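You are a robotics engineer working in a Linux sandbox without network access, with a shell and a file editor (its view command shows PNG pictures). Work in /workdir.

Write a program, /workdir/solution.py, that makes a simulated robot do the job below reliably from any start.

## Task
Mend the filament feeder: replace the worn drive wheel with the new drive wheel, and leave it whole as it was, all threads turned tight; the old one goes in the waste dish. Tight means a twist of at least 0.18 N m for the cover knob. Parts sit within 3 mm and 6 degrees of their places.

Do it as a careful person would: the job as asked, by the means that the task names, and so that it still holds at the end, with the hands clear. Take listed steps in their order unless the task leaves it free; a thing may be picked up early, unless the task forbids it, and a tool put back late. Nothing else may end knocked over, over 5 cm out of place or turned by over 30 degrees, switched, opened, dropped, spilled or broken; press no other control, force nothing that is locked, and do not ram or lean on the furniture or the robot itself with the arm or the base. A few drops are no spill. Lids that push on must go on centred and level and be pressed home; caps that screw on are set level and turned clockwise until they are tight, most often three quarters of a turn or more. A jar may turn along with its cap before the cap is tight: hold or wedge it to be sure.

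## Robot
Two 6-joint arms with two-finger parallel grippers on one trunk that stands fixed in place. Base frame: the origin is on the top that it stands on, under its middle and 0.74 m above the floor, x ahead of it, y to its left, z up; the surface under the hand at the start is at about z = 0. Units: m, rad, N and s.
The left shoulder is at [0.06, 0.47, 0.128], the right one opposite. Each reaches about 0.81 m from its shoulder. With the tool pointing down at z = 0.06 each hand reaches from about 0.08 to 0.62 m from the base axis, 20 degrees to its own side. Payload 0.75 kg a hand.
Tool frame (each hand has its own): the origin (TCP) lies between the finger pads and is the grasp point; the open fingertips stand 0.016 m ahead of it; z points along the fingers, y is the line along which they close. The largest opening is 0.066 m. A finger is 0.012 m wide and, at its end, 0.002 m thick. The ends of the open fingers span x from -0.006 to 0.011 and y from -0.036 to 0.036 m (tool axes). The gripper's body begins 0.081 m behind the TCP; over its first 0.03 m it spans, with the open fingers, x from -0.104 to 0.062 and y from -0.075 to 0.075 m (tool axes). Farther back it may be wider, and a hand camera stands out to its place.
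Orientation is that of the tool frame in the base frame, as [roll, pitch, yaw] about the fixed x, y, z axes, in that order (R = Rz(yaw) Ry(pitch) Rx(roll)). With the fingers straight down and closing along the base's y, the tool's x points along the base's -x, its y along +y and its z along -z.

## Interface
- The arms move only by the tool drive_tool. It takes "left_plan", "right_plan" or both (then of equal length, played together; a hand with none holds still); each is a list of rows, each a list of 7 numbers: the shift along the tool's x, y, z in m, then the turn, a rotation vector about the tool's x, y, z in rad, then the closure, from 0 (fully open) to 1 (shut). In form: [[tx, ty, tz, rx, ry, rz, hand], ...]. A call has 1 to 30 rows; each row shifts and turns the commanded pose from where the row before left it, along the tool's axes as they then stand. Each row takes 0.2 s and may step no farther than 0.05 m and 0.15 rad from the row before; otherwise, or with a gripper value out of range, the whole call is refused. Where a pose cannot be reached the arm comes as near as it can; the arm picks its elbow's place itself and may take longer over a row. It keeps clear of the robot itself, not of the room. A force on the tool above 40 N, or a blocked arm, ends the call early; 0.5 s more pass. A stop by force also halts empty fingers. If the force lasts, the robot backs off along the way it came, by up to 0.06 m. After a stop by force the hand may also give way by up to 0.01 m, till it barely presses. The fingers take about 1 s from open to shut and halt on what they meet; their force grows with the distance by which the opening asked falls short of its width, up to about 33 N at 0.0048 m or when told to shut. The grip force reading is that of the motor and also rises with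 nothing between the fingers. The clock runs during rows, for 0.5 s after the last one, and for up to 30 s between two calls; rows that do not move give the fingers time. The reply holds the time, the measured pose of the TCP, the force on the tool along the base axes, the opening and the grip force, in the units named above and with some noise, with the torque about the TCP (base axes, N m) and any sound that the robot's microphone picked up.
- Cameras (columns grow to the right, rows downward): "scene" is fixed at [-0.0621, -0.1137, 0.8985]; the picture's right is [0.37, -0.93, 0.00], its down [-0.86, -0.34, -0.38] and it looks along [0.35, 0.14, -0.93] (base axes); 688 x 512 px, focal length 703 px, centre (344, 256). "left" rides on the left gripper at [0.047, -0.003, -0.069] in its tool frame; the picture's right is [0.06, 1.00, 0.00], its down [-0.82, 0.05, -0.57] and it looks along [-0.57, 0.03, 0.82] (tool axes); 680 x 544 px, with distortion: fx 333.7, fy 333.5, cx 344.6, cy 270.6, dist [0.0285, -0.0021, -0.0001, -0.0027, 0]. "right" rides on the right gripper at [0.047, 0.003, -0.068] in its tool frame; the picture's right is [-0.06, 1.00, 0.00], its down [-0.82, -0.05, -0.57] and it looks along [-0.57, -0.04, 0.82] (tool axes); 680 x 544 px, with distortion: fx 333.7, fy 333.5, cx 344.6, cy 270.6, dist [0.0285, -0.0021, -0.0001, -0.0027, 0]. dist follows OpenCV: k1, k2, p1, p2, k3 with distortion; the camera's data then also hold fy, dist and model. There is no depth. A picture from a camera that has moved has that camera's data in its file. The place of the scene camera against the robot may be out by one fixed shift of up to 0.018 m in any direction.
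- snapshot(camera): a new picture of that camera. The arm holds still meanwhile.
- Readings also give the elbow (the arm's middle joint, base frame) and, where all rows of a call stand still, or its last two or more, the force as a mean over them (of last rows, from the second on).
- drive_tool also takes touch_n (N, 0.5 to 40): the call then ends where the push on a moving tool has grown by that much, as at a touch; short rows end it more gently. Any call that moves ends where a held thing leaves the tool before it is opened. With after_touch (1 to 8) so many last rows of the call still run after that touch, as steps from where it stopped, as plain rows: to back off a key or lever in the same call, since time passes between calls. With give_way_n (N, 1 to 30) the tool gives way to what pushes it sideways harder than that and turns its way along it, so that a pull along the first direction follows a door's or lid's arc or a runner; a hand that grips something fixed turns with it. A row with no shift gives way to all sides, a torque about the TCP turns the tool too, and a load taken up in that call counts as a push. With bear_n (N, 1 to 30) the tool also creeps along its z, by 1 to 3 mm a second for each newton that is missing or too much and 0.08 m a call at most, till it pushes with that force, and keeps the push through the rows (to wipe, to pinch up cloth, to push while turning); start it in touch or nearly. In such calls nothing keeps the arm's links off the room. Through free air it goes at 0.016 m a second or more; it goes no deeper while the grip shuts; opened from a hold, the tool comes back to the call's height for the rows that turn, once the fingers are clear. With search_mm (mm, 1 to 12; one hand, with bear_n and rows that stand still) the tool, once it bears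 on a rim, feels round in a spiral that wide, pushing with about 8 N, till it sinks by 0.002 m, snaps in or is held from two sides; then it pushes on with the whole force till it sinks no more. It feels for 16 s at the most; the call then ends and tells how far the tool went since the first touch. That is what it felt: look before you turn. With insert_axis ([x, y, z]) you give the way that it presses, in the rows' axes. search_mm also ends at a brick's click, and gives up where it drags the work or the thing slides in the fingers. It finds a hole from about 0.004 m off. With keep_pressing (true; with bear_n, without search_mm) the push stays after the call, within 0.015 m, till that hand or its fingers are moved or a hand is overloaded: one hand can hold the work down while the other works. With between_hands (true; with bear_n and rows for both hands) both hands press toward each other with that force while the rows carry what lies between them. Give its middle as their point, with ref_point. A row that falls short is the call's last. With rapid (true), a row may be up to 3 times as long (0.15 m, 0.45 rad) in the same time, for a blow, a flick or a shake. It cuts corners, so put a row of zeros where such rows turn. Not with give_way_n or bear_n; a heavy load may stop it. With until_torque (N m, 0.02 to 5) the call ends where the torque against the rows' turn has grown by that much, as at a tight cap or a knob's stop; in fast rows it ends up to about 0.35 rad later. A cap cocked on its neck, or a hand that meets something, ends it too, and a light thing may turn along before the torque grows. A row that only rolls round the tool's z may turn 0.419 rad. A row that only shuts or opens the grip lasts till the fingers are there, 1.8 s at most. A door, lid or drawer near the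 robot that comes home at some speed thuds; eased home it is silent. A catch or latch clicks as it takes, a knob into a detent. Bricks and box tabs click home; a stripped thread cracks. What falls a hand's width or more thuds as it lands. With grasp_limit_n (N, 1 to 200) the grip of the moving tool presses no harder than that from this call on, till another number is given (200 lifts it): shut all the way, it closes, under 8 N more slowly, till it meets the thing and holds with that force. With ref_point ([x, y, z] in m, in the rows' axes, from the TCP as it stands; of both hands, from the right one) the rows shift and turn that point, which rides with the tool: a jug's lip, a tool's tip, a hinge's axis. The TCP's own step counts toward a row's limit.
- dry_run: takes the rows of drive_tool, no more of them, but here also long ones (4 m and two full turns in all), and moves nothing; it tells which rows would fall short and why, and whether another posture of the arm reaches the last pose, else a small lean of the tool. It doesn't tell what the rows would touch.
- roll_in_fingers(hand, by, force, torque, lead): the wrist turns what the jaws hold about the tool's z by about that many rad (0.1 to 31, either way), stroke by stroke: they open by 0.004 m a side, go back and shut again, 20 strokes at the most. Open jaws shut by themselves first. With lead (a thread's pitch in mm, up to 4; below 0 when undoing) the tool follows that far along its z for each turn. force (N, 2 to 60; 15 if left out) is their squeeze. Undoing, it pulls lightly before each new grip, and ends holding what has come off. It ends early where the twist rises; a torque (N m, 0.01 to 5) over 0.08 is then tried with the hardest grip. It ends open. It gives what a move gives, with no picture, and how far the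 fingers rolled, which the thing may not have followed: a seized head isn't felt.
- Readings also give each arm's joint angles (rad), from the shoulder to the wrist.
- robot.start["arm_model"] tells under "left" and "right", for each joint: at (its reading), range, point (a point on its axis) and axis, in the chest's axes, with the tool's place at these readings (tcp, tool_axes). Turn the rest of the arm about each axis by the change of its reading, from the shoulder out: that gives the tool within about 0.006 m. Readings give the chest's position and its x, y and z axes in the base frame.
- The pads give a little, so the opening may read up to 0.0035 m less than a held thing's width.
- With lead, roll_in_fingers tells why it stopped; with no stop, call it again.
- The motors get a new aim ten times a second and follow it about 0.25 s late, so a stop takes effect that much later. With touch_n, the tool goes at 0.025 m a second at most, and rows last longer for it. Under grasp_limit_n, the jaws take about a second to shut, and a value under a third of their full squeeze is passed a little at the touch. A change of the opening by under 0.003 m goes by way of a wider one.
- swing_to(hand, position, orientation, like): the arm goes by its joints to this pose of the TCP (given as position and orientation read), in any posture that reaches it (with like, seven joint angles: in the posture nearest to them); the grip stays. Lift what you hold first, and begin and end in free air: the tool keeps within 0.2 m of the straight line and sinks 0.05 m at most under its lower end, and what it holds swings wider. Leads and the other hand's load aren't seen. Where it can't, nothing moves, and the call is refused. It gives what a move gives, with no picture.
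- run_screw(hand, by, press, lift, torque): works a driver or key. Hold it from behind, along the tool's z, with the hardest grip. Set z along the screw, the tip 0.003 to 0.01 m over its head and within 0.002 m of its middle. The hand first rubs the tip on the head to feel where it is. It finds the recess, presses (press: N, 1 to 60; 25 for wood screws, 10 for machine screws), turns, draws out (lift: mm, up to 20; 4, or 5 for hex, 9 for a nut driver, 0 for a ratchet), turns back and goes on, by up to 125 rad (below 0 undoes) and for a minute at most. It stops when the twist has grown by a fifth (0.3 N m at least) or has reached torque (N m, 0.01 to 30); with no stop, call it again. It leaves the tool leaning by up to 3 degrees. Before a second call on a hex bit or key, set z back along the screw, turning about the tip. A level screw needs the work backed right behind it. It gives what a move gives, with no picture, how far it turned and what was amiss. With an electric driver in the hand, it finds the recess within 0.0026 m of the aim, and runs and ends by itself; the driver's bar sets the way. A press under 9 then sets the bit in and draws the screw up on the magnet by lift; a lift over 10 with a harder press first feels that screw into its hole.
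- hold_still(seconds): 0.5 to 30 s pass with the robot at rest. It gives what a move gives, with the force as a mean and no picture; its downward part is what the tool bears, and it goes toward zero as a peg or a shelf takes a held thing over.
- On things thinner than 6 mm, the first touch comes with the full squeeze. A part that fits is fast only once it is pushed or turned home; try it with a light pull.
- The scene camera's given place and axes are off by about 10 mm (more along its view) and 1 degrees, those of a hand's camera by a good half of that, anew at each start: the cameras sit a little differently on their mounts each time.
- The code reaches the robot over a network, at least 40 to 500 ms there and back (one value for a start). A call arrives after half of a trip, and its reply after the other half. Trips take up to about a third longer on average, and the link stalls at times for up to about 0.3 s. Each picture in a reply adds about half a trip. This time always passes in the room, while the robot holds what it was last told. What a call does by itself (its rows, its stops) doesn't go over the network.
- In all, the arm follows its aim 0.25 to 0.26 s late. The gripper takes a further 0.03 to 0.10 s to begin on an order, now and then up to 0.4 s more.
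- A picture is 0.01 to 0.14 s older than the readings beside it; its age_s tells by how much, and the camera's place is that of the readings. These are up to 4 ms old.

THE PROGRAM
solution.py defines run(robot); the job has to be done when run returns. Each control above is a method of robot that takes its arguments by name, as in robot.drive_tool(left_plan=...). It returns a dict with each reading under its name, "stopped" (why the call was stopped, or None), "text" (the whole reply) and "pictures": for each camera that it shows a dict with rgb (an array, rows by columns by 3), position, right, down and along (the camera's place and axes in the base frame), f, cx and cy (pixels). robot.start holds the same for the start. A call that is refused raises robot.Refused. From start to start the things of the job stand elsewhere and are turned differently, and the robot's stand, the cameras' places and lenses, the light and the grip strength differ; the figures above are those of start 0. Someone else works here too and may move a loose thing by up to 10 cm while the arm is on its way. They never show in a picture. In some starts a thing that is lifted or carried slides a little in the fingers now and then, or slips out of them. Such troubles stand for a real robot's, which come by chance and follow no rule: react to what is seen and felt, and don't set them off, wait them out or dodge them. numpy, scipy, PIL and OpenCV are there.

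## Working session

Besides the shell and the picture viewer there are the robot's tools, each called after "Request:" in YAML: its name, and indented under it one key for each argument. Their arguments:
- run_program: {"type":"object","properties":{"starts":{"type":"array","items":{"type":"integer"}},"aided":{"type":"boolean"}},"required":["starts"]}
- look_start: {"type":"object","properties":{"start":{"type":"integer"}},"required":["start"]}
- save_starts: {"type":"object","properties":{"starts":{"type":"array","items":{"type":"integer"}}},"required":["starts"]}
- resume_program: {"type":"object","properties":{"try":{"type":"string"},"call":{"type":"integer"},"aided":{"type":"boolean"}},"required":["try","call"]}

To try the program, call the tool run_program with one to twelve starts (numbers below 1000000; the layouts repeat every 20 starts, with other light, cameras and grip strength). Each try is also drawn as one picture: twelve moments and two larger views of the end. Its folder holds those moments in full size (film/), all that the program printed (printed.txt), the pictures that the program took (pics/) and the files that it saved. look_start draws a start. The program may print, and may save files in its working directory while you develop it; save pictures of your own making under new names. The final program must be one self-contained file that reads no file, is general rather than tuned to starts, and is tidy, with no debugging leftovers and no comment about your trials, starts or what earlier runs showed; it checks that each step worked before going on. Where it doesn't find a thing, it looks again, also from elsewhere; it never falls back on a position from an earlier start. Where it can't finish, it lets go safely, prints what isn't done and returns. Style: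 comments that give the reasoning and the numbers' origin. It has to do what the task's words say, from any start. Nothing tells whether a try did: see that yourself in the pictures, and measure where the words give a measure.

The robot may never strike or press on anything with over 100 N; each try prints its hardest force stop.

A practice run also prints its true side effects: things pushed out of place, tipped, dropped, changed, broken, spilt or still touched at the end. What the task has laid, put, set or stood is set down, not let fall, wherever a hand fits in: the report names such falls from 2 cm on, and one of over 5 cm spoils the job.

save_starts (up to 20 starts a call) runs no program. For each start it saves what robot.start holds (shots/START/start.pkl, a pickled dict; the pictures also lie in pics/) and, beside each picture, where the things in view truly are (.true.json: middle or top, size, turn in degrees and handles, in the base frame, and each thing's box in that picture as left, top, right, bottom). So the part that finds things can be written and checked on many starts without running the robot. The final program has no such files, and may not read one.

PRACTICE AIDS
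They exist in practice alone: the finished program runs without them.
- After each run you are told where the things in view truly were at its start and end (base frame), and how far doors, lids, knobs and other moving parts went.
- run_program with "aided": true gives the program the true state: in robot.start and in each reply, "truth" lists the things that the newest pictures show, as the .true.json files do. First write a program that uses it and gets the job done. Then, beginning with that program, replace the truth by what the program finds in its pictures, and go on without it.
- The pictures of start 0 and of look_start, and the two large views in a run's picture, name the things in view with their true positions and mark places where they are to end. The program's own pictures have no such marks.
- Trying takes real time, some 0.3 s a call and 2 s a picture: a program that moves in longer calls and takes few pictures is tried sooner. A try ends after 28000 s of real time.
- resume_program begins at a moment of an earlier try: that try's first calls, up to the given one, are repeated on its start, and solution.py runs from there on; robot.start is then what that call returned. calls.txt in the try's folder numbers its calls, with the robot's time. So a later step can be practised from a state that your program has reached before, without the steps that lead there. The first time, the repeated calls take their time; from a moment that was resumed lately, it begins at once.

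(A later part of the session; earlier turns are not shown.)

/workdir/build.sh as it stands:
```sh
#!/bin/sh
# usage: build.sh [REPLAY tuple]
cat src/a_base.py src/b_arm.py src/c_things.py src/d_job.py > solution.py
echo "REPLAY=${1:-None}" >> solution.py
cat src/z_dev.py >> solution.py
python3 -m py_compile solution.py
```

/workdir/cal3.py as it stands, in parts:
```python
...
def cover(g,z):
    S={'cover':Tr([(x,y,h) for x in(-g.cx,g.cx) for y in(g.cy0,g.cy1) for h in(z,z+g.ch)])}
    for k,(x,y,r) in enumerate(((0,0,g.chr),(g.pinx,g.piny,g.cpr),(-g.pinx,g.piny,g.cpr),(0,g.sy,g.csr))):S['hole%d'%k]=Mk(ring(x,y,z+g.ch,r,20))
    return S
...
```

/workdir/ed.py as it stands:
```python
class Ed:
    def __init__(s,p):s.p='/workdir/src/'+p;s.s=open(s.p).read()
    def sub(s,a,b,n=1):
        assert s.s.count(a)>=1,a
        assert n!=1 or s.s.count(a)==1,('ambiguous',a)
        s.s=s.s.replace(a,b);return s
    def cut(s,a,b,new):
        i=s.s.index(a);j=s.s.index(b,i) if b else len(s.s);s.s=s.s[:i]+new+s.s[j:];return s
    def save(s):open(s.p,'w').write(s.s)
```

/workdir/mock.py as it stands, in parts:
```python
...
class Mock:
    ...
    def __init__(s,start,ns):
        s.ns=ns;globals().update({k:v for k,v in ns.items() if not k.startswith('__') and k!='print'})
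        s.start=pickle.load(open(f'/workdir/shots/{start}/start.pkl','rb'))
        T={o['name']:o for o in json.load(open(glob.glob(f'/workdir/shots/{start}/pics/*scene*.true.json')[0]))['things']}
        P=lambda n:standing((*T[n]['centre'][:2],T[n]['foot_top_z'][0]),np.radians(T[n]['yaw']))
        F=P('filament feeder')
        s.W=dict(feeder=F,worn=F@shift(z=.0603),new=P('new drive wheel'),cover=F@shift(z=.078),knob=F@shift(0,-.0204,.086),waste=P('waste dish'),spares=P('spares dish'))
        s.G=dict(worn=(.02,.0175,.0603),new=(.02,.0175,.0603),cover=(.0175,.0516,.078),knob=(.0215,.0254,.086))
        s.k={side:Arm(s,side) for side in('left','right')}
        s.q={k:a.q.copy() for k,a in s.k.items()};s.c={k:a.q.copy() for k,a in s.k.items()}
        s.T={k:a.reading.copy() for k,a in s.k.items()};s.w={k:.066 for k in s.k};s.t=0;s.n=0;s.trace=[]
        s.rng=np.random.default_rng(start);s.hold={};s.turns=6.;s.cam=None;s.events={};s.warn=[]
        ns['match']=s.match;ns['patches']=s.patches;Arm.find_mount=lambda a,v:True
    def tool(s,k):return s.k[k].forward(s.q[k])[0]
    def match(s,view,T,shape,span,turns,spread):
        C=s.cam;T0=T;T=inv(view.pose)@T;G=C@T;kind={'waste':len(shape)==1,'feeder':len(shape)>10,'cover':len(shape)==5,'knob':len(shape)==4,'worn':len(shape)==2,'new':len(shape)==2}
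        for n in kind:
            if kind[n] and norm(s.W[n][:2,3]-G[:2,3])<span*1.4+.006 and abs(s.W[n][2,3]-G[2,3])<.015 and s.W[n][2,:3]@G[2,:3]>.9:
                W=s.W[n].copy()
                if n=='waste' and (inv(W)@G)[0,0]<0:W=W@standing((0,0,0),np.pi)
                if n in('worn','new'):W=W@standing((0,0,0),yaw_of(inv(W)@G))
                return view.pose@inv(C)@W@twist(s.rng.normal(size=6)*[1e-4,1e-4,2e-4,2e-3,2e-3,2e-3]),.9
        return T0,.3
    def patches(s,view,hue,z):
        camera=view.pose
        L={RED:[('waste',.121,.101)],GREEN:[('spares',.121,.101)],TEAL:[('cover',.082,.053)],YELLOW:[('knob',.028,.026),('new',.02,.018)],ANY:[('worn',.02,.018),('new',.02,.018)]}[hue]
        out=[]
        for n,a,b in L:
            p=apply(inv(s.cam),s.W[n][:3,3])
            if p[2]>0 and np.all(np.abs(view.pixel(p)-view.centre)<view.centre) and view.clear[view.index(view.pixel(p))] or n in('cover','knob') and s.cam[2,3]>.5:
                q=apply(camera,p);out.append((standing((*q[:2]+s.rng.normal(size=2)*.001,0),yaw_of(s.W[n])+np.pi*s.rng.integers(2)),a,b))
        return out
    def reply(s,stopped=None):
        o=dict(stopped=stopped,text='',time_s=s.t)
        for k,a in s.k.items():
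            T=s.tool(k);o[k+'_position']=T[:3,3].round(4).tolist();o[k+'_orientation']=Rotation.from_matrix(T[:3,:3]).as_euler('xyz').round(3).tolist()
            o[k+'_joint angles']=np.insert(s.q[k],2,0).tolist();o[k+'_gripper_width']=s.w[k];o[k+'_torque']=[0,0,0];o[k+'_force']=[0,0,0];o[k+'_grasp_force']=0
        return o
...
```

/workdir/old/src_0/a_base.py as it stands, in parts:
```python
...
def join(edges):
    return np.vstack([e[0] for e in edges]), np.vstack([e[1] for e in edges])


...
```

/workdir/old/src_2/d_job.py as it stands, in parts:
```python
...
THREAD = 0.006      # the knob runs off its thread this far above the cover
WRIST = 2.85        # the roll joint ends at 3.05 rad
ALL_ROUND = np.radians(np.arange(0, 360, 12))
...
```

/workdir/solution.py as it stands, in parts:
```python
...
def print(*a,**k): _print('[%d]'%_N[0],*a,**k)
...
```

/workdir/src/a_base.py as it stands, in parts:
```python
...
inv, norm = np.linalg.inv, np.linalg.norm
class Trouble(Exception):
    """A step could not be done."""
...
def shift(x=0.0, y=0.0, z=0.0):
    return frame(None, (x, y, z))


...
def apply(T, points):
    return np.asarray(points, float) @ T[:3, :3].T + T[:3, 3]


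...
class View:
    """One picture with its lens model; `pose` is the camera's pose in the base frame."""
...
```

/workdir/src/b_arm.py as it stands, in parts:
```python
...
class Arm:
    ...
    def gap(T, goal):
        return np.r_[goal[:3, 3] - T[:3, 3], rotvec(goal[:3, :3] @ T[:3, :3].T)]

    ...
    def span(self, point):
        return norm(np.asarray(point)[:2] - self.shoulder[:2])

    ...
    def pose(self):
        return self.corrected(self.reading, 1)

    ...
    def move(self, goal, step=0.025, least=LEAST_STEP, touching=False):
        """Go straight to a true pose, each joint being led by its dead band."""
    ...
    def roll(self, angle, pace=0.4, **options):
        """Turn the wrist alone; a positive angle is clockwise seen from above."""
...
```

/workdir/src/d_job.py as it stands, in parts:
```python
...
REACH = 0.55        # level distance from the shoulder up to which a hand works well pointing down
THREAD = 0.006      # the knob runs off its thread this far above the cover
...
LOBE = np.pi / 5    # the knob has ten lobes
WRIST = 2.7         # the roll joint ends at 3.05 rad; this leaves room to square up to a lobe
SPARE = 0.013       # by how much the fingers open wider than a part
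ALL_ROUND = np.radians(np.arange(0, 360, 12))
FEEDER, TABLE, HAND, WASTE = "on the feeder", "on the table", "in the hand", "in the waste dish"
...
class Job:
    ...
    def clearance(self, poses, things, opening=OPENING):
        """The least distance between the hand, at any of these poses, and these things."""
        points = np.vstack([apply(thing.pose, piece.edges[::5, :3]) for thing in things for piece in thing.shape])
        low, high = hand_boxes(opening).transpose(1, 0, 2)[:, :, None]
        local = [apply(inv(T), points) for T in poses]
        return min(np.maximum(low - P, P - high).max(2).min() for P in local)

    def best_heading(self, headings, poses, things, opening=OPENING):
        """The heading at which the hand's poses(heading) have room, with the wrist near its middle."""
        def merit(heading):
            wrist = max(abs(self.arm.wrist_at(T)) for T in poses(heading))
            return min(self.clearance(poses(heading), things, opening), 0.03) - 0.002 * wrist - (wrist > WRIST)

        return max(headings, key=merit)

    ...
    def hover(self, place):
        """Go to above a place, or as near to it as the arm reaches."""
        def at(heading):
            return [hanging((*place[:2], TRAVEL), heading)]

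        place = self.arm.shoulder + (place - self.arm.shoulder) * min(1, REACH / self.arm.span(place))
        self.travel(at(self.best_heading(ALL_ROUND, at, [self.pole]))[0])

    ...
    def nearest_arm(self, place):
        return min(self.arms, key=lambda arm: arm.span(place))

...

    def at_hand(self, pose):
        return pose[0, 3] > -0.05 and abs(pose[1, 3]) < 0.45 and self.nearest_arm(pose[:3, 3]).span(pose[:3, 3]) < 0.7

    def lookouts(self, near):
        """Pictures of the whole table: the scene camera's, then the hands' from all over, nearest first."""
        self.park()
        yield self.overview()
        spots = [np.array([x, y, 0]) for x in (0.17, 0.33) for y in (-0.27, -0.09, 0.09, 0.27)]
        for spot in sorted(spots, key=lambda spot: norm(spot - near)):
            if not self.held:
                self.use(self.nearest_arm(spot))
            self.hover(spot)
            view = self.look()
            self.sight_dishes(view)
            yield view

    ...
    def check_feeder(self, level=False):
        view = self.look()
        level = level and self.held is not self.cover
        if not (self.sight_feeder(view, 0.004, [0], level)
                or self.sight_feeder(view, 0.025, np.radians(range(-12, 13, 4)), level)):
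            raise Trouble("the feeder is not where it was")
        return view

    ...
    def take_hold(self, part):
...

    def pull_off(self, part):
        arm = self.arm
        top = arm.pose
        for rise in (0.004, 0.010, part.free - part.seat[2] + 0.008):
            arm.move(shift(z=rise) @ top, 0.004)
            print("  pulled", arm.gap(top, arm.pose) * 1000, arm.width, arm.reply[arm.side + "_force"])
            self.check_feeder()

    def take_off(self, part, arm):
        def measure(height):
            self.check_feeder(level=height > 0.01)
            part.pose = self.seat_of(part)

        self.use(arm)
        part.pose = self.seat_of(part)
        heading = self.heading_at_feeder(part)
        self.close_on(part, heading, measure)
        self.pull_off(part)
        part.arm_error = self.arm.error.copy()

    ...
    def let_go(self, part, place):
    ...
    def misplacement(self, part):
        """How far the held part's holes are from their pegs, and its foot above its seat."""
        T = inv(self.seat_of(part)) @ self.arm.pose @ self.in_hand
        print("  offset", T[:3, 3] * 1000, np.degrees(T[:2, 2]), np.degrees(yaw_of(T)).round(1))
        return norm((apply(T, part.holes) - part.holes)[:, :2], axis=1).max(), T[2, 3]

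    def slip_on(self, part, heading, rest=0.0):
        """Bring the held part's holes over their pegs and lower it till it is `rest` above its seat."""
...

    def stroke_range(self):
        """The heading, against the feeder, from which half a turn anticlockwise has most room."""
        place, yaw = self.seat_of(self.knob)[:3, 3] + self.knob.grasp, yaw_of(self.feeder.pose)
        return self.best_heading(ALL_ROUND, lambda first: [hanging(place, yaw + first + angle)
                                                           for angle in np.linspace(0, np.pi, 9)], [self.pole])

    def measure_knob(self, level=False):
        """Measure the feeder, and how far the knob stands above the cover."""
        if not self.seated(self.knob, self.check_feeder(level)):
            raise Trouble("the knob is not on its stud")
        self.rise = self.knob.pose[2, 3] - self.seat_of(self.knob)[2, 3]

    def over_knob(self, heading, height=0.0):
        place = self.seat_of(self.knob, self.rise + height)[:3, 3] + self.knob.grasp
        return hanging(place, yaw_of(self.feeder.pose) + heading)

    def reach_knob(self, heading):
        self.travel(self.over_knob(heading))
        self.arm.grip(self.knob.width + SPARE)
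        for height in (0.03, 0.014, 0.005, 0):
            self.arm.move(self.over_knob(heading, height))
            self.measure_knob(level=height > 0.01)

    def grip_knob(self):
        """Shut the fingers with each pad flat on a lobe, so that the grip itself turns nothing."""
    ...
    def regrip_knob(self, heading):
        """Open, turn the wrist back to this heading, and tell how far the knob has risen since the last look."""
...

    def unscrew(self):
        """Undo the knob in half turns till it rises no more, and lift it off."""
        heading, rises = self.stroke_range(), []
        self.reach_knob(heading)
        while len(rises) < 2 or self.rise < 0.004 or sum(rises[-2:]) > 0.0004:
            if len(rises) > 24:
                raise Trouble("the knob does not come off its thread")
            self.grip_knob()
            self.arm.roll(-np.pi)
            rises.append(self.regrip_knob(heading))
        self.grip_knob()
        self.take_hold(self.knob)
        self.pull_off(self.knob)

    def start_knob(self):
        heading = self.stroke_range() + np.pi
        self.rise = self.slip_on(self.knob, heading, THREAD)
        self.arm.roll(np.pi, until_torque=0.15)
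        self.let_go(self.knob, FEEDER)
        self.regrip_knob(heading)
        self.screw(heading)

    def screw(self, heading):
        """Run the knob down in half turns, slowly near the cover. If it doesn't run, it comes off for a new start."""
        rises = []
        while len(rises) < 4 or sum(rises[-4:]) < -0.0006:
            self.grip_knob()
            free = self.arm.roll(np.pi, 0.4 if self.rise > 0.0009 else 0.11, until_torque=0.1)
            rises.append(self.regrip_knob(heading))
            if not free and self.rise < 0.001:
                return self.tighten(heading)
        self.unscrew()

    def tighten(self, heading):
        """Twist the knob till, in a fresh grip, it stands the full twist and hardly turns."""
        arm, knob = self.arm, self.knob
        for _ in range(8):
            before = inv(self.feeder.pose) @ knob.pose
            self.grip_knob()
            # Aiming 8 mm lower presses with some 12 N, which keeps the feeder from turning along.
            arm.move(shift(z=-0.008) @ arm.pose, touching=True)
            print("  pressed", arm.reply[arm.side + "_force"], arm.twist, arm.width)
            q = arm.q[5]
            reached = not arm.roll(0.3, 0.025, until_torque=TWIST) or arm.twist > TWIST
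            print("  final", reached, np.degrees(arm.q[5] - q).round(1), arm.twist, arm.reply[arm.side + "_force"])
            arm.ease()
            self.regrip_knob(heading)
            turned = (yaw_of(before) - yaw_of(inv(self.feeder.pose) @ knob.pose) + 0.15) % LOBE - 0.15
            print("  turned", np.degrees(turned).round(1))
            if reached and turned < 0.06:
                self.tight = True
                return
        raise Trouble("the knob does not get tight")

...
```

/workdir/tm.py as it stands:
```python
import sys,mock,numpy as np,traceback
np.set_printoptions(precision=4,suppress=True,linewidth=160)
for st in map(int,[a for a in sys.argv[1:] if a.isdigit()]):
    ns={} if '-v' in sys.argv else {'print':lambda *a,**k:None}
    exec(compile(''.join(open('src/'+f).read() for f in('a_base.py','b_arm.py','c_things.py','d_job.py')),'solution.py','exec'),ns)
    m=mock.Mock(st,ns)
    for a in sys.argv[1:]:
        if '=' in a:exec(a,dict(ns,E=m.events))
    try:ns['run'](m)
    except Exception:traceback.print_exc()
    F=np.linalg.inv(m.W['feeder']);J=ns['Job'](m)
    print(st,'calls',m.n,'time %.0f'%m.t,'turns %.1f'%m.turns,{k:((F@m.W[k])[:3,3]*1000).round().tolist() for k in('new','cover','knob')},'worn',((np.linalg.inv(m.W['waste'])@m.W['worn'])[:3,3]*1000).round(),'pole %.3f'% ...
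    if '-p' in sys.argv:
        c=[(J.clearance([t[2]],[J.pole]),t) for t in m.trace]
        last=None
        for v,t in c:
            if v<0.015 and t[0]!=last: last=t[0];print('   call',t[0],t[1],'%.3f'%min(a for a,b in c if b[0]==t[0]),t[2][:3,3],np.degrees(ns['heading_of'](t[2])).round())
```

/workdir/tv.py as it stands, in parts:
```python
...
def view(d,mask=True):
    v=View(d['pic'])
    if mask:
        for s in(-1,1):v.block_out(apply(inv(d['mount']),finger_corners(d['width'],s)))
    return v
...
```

View /workdir/runs/013_start0/film.png

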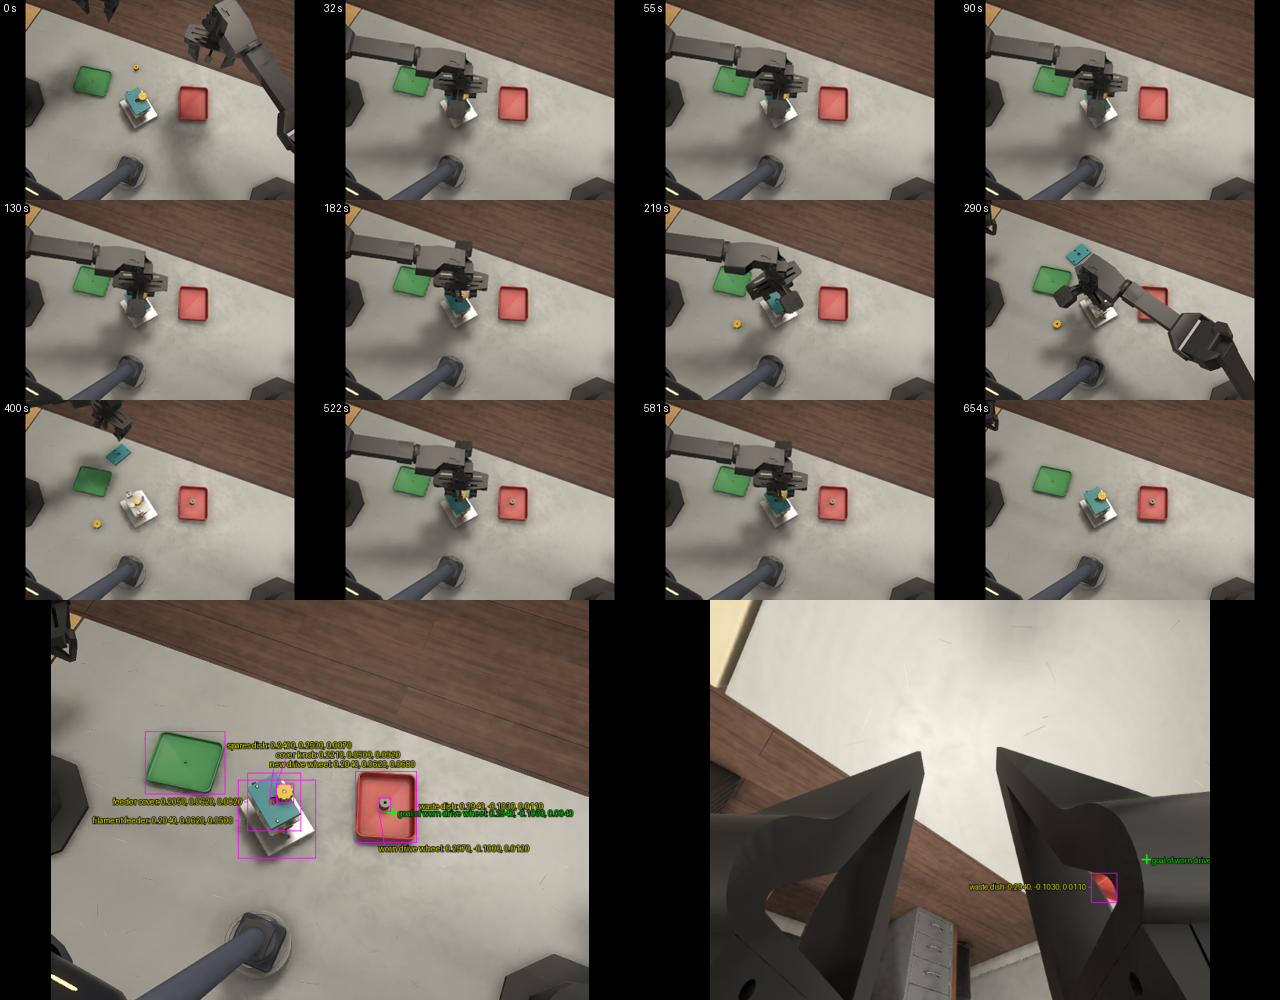

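```bash
cd /workdir && cat > /tmp/d.py <<'EOF'
import sys;sys.path.insert(0,'/workdir')
import mock,numpy as np
np.set_printoptions(precision=3,suppress=True)
ns={'print':lambda *a,**k:None}
exec(compile(''.join(open('src/'+f).read() for f in('a_base.py','b_arm.py','c_things.py','d_job.py')),'solution.py','exec'),ns)
m=mock.Mock(10,ns);ns['run'](m)
for t in m.trace:
    if 178<=t[0]<=190: print(t[0],t[1],t[2][:3,3],np.degrees(ns['heading_of'](t[2])).round())
print({k:v[:3,3] for k,v in m.W.items()})
EOF
python3 /tmp/d.py | awk 'NR%2==0' | head -70
```

```text
178 right [ 0.253 -0.237  0.024] -12.0
179 right [ 0.253 -0.237  0.064] -12.0
181 right [ 0.253 -0.237  0.085] -12.0
181 right [ 0.253 -0.236  0.128] -12.0
181 right [ 0.253 -0.237  0.15 ] -12.0
182 right [ 0.242 -0.168  0.15 ] -12.0
182 right [ 0.23 -0.1   0.15] -12.0
183 right [ 0.23 -0.1   0.15] -6.0
183 right [ 0.23 -0.1   0.15] 6.0
183 right [ 0.23  -0.1    0.151] 12.0
184 right [ 0.167 -0.096  0.15 ] 12.0
184 right [ 0.103 -0.092  0.15 ] 12.0
184 right [ 0.04  -0.088  0.15 ] 12.0
184 right [ 0.009 -0.087  0.15 ] 12.0
186 right [ 0.072 -0.09   0.15 ] 12.0
186 right [ 0.135 -0.094  0.15 ] 12.0
186 right [ 0.198 -0.098  0.151] 12.0
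186 right [ 0.23 -0.1   0.15] 12.0
187 right [ 0.23 -0.1   0.15] 26.0
187 right [ 0.23  -0.1    0.151] 39.0
187 right [ 0.23  -0.1    0.151] 46.0
188 right [ 0.243 -0.167  0.153] 46.0
188 right [ 0.255 -0.235  0.154] 46.0
188 right [ 0.268 -0.302  0.156] 46.0
188 right [ 0.281 -0.369  0.158] 46.0
188 right [ 0.294 -0.436  0.159] 46.0
188 right [ 0.3  -0.47  0.16] 46.0
190 right [ 0.3  -0.47  0.16] 46.0
```

```bash
cd /workdir && cat > /tmp/e2.py <<'EOF'
import sys;sys.path.insert(0,'/workdir')
from ed import Ed
e=Ed('d_job.py')
e.sub("WRIST = 2.7         # the roll joint ends at 3.05 rad; this leaves room to square up to a lobe","WRIST = 2.85        # the roll joint ends at 3.05 rad")
e.sub('''        place = self.arm.shoulder + (place - self.arm.shoulder) * min(1, REACH / self.arm.span(place))
''','''        place = place * max(1, 0.13 / norm(place[:2]))
        place = self.arm.shoulder + (place - self.arm.shoulder) * min(1, REACH / self.arm.span(place))
''')
e.cut('    def at_hand','    def lookouts','''    def at_hand(self, pose):
        place = pose[:3, 3]
        return place[0] > -0.05 and abs(place[1]) < 0.45 and norm(place) > 0.07 and self.nearest_arm(place).span(place) < 0.7

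''')
e.cut('    def stroke_range','    def measure_knob','''    def plan_stroke(self):
        """The headings, against the feeder, between which the wrist works the knob: half a turn where there is room."""
        def sweep(first):
            return [self.over_knob(first + LOBE * k) for k in np.arange(-0.5, lobes + 0.6, 0.5)]

        for lobes in (5, 4, 3):
            first = self.best_heading(ALL_ROUND, sweep, [self.pole])
            if self.clearance(sweep(first), [self.pole]) > 0.008 and max(map(abs, map(self.arm.wrist_at, sweep(first)))) < WRIST:
                break
        return first, first + LOBE * lobes

''')
e.cut('    def unscrew','    def tighten','''    def unscrew(self):
        """Undo the knob till a full turn raises it no more, and lift it off."""
        (first, last), rises = self.plan_stroke(), []
        full_turn = int(np.ceil(1.9 * np.pi / (last - first)))
        self.reach_knob(first)
        while len(rises) < full_turn or self.rise < 0.004 or sum(rises[-full_turn:]) > 0.0004:
            if len(rises) > 12 * full_turn:
                raise Trouble("the knob does not come off its thread")
            self.grip_knob()
            self.arm.roll(first - last)
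            rises.append(self.regrip_knob(first))
        self.grip_knob()
        self.take_hold(self.knob)
        self.pull_off(self.knob)

    def start_knob(self):
        first, last = self.plan_stroke()
        self.rise = self.slip_on(self.knob, last, THREAD)
        self.arm.roll(last - first, until_torque=0.15)
        self.let_go(self.knob, FEEDER)
        self.regrip_knob(last)
        self.screw(first, last)

    def screw(self, first, last):
        """Run the knob down, slowly near the cover. If it doesn't run, it comes off for a new start."""
        rises = []
        while len(rises) < 5 or sum(rises[-5:]) < -0.0006:
            self.grip_knob()
            free = self.arm.roll(last - first, 0.4 if self.rise > 0.0009 else 0.11, until_torque=0.1)
            rises.append(self.regrip_knob(last))
            if not free and self.rise < 0.001:
                return self.tighten(last)
        self.unscrew()

''')
e.sub('''                heading = self.stroke_range() + np.pi
                self.reach_knob(heading)
                self.screw(heading)
''','''                first, last = self.plan_stroke()
                self.reach_knob(last)
                self.screw(first, last)
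''')
e.save()
s=open('/workdir/mock.py').read()
s=s.replace("ns['match']=s.match;","v0=View.__init__\n        def vi(v,p):v0(v,p);v.cam=s.cam\n        View.__init__=vi\n        ns['match']=s.match;")
s=s.replace("C=s.cam;T0=T","C=view.cam;T0=T").replace("camera=view.pose","camera=view.pose;cam=view.cam").replace("p=apply(inv(s.cam),s.W[n][:3,3])","p=apply(inv(cam),s.W[n][:3,3])").replace("and s.cam[2,3]>.5","and cam[2,3]>.5")
open('/workdir/mock.py','w').write(s)
EOF
python3 /tmp/e2.py && ./build.sh && (python3 tm.py 0 1 2 3 4 5 6 7 8 9 > /tmp/a.txt 2>&1 & python3 tm.py 10 11 12 13 14 15 16 17 18 19 > /tmp/b.txt 2>&1; wait; cat /tmp/a.txt /tmp/b.txt | cut -c1-250)
```

```text
0 calls 389 time 529 turns 6.0 {'new': [-0.0, -0.0, 60.0], 'cover': [-0.0, -1.0, 78.0], 'knob': [0.0, -20.0, 86.0]} worn [-0.  2.  4.] pole 0.027 []
1 calls 372 time 518 turns 6.0 {'new': [-1.0, -0.0, 60.0], 'cover': [-0.0, 0.0, 78.0], 'knob': [0.0, -20.0, 86.0]} worn [1. 1. 4.] pole 0.026 []
2 calls 377 time 520 turns 6.0 {'new': [-0.0, -0.0, 60.0], 'cover': [0.0, 0.0, 78.0], 'knob': [0.0, -20.0, 86.0]} worn [ 3. -1.  4.] pole 0.020 []
3 calls 375 time 519 turns 6.0 {'new': [-1.0, -0.0, 60.0], 'cover': [0.0, -0.0, 78.0], 'knob': [0.0, -20.0, 86.0]} worn [ 3. -1.  4.] pole 0.019 []
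4 calls 381 time 531 turns 6.0 {'new': [-0.0, -0.0, 60.0], 'cover': [0.0, 1.0, 78.0], 'knob': [-0.0, -20.0, 86.0]} worn [1. 1. 4.] pole 0.005 []
5 calls 364 time 497 turns 6.0 {'new': [0.0, -0.0, 60.0], 'cover': [1.0, -0.0, 78.0], 'knob': [-0.0, -20.0, 86.0]} worn [2. 1. 4.] pole 0.019 []
6 calls 407 time 559 turns 6.0 {'new': [-0.0, -0.0, 60.0], 'cover': [-0.0, 0.0, 78.0], 'knob': [0.0, -20.0, 86.0]} worn [3. 0. 4.] pole 0.036 []
7 calls 380 time 526 turns 6.0 {'new': [0.0, -0.0, 60.0], 'cover': [-0.0, 1.0, 78.0], 'knob': [0.0, -20.0, 86.0]} worn [ 3. -2.  4.] pole 0.029 []
8 calls 464 time 613 turns 6.0 {'new': [-1.0, -0.0, 60.0], 'cover': [1.0, -1.0, 78.0], 'knob': [0.0, -20.0, 86.0]} worn [1. 0. 4.] pole 0.003 []
9 calls 372 time 506 turns 6.0 {'new': [0.0, -0.0, 60.0], 'cover': [1.0, -1.0, 78.0], 'knob': [0.0, -20.0, 86.0]} worn [ 3. -1.  4.] pole 0.029 []
10 calls 402 time 553 turns 6.0 {'new': [1.0, 1.0, 60.0], 'cover': [0.0, 0.0, 78.0], 'knob': [0.0, -20.0, 86.0]} worn [ 2. -3.  4.] pole 0.020 []
11 calls 401 time 547 turns 6.0 {'new': [0.0, 0.0, 60.0], 'cover': [-1.0, 0.0, 78.0], 'knob': [0.0, -20.0, 86.0]} worn [-2. -0.  4.] pole 0.054 []
12 calls 373 time 522 turns 6.0 {'new': [0.0, 0.0, 60.0], 'cover': [0.0, -1.0, 78.0], 'knob': [0.0, -20.0, 86.0]} worn [-1. -1.  4.] pole 0.022 []
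13 calls 422 time 574 turns 6.0 {'new': [-0.0, 0.0, 60.0], 'cover': [-1.0, 0.0, 78.0], 'knob': [-0.0, -20.0, 86.0]} worn [ 4. -1.  4.] pole 0.070 []
14 calls 366 time 499 turns 6.0 {'new': [0.0, -0.0, 60.0], 'cover': [0.0, 0.0, 78.0], 'knob': [0.0, -20.0, 86.0]} worn [-2. -0.  4.] pole 0.028 []
15 calls 376 time 516 turns 6.0 {'new': [0.0, -0.0, 60.0], 'cover': [1.0, -0.0, 78.0], 'knob': [-0.0, -20.0, 86.0]} worn [-0. -3.  4.] pole 0.030 []
16 calls 371 time 510 turns 6.0 {'new': [-0.0, -0.0, 60.0], 'cover': [1.0, 1.0, 78.0], 'knob': [0.0, -20.0, 86.0]} worn [1. 1. 4.] pole 0.023 []
17 calls 350 time 474 turns 6.0 {'new': [-0.0, -0.0, 60.0], 'cover': [0.0, -0.0, 78.0], 'knob': [-0.0, -20.0, 86.0]} worn [ 1. -1.  4.] pole 0.009 [('feeder lifted by the knob', 80), ('feeder lifted by the knob', 82), ('feeder lifted by the knob', 82
18 calls 374 time 517 turns 6.0 {'new': [-0.0, 0.0, 60.0], 'cover': [0.0, -0.0, 78.0], 'knob': [0.0, -20.0, 86.0]} worn [-1.  3.  4.] pole 0.039 []
19 calls 394 time 533 turns 6.0 {'new': [0.0, -0.0, 60.0], 'cover': [1.0, -2.0, 78.0], 'knob': [-0.0, -20.0, 86.0]} worn [0. 1. 4.] pole 0.073 []
```

```bash
cd /workdir && cat > /tmp/e3.py <<'EOF'
import sys;sys.path.insert(0,'/workdir')
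from ed import Ed
e=Ed('d_job.py')
e.sub("self.rise < 0.004 or sum","self.rise < THREAD - 0.001 or sum")
e.cut('    def pull_off','    def take_off','''    def pull_off(self, part):
        """Draw the held part straight up off its pegs, watching that the feeder stays behind."""
        arm = self.arm
        top, before = arm.pose, self.misplacement(part)[1]
        for rise in (0.004, 0.010, part.free - part.seat[2] + 0.008):
            arm.move(shift(z=rise) @ top, 0.004)
            print("  pulled", arm.gap(top, arm.pose) * 1000, arm.width, arm.reply[arm.side + "_force"])
            self.check_feeder()
            if rise > 0.008 and self.misplacement(part)[1] < before + 0.002:
                arm.move(top, 0.004)
                self.let_go(part, FEEDER)
                raise Trouble(f"the {part.name} does not come off")

''')
e.save()
EOF
python3 /tmp/e3.py && ./build.sh && python3 tm.py 17
```

```text
17 calls 405 time 554 turns 6.0 {'new': [-0.0, -0.0, 60.0], 'cover': [1.0, 0.0, 78.0], 'knob': [-0.0, -20.0, 86.0]} worn [1. 2. 4.] pole 0.009 [('feeder lifted by the knob', 80)]
```

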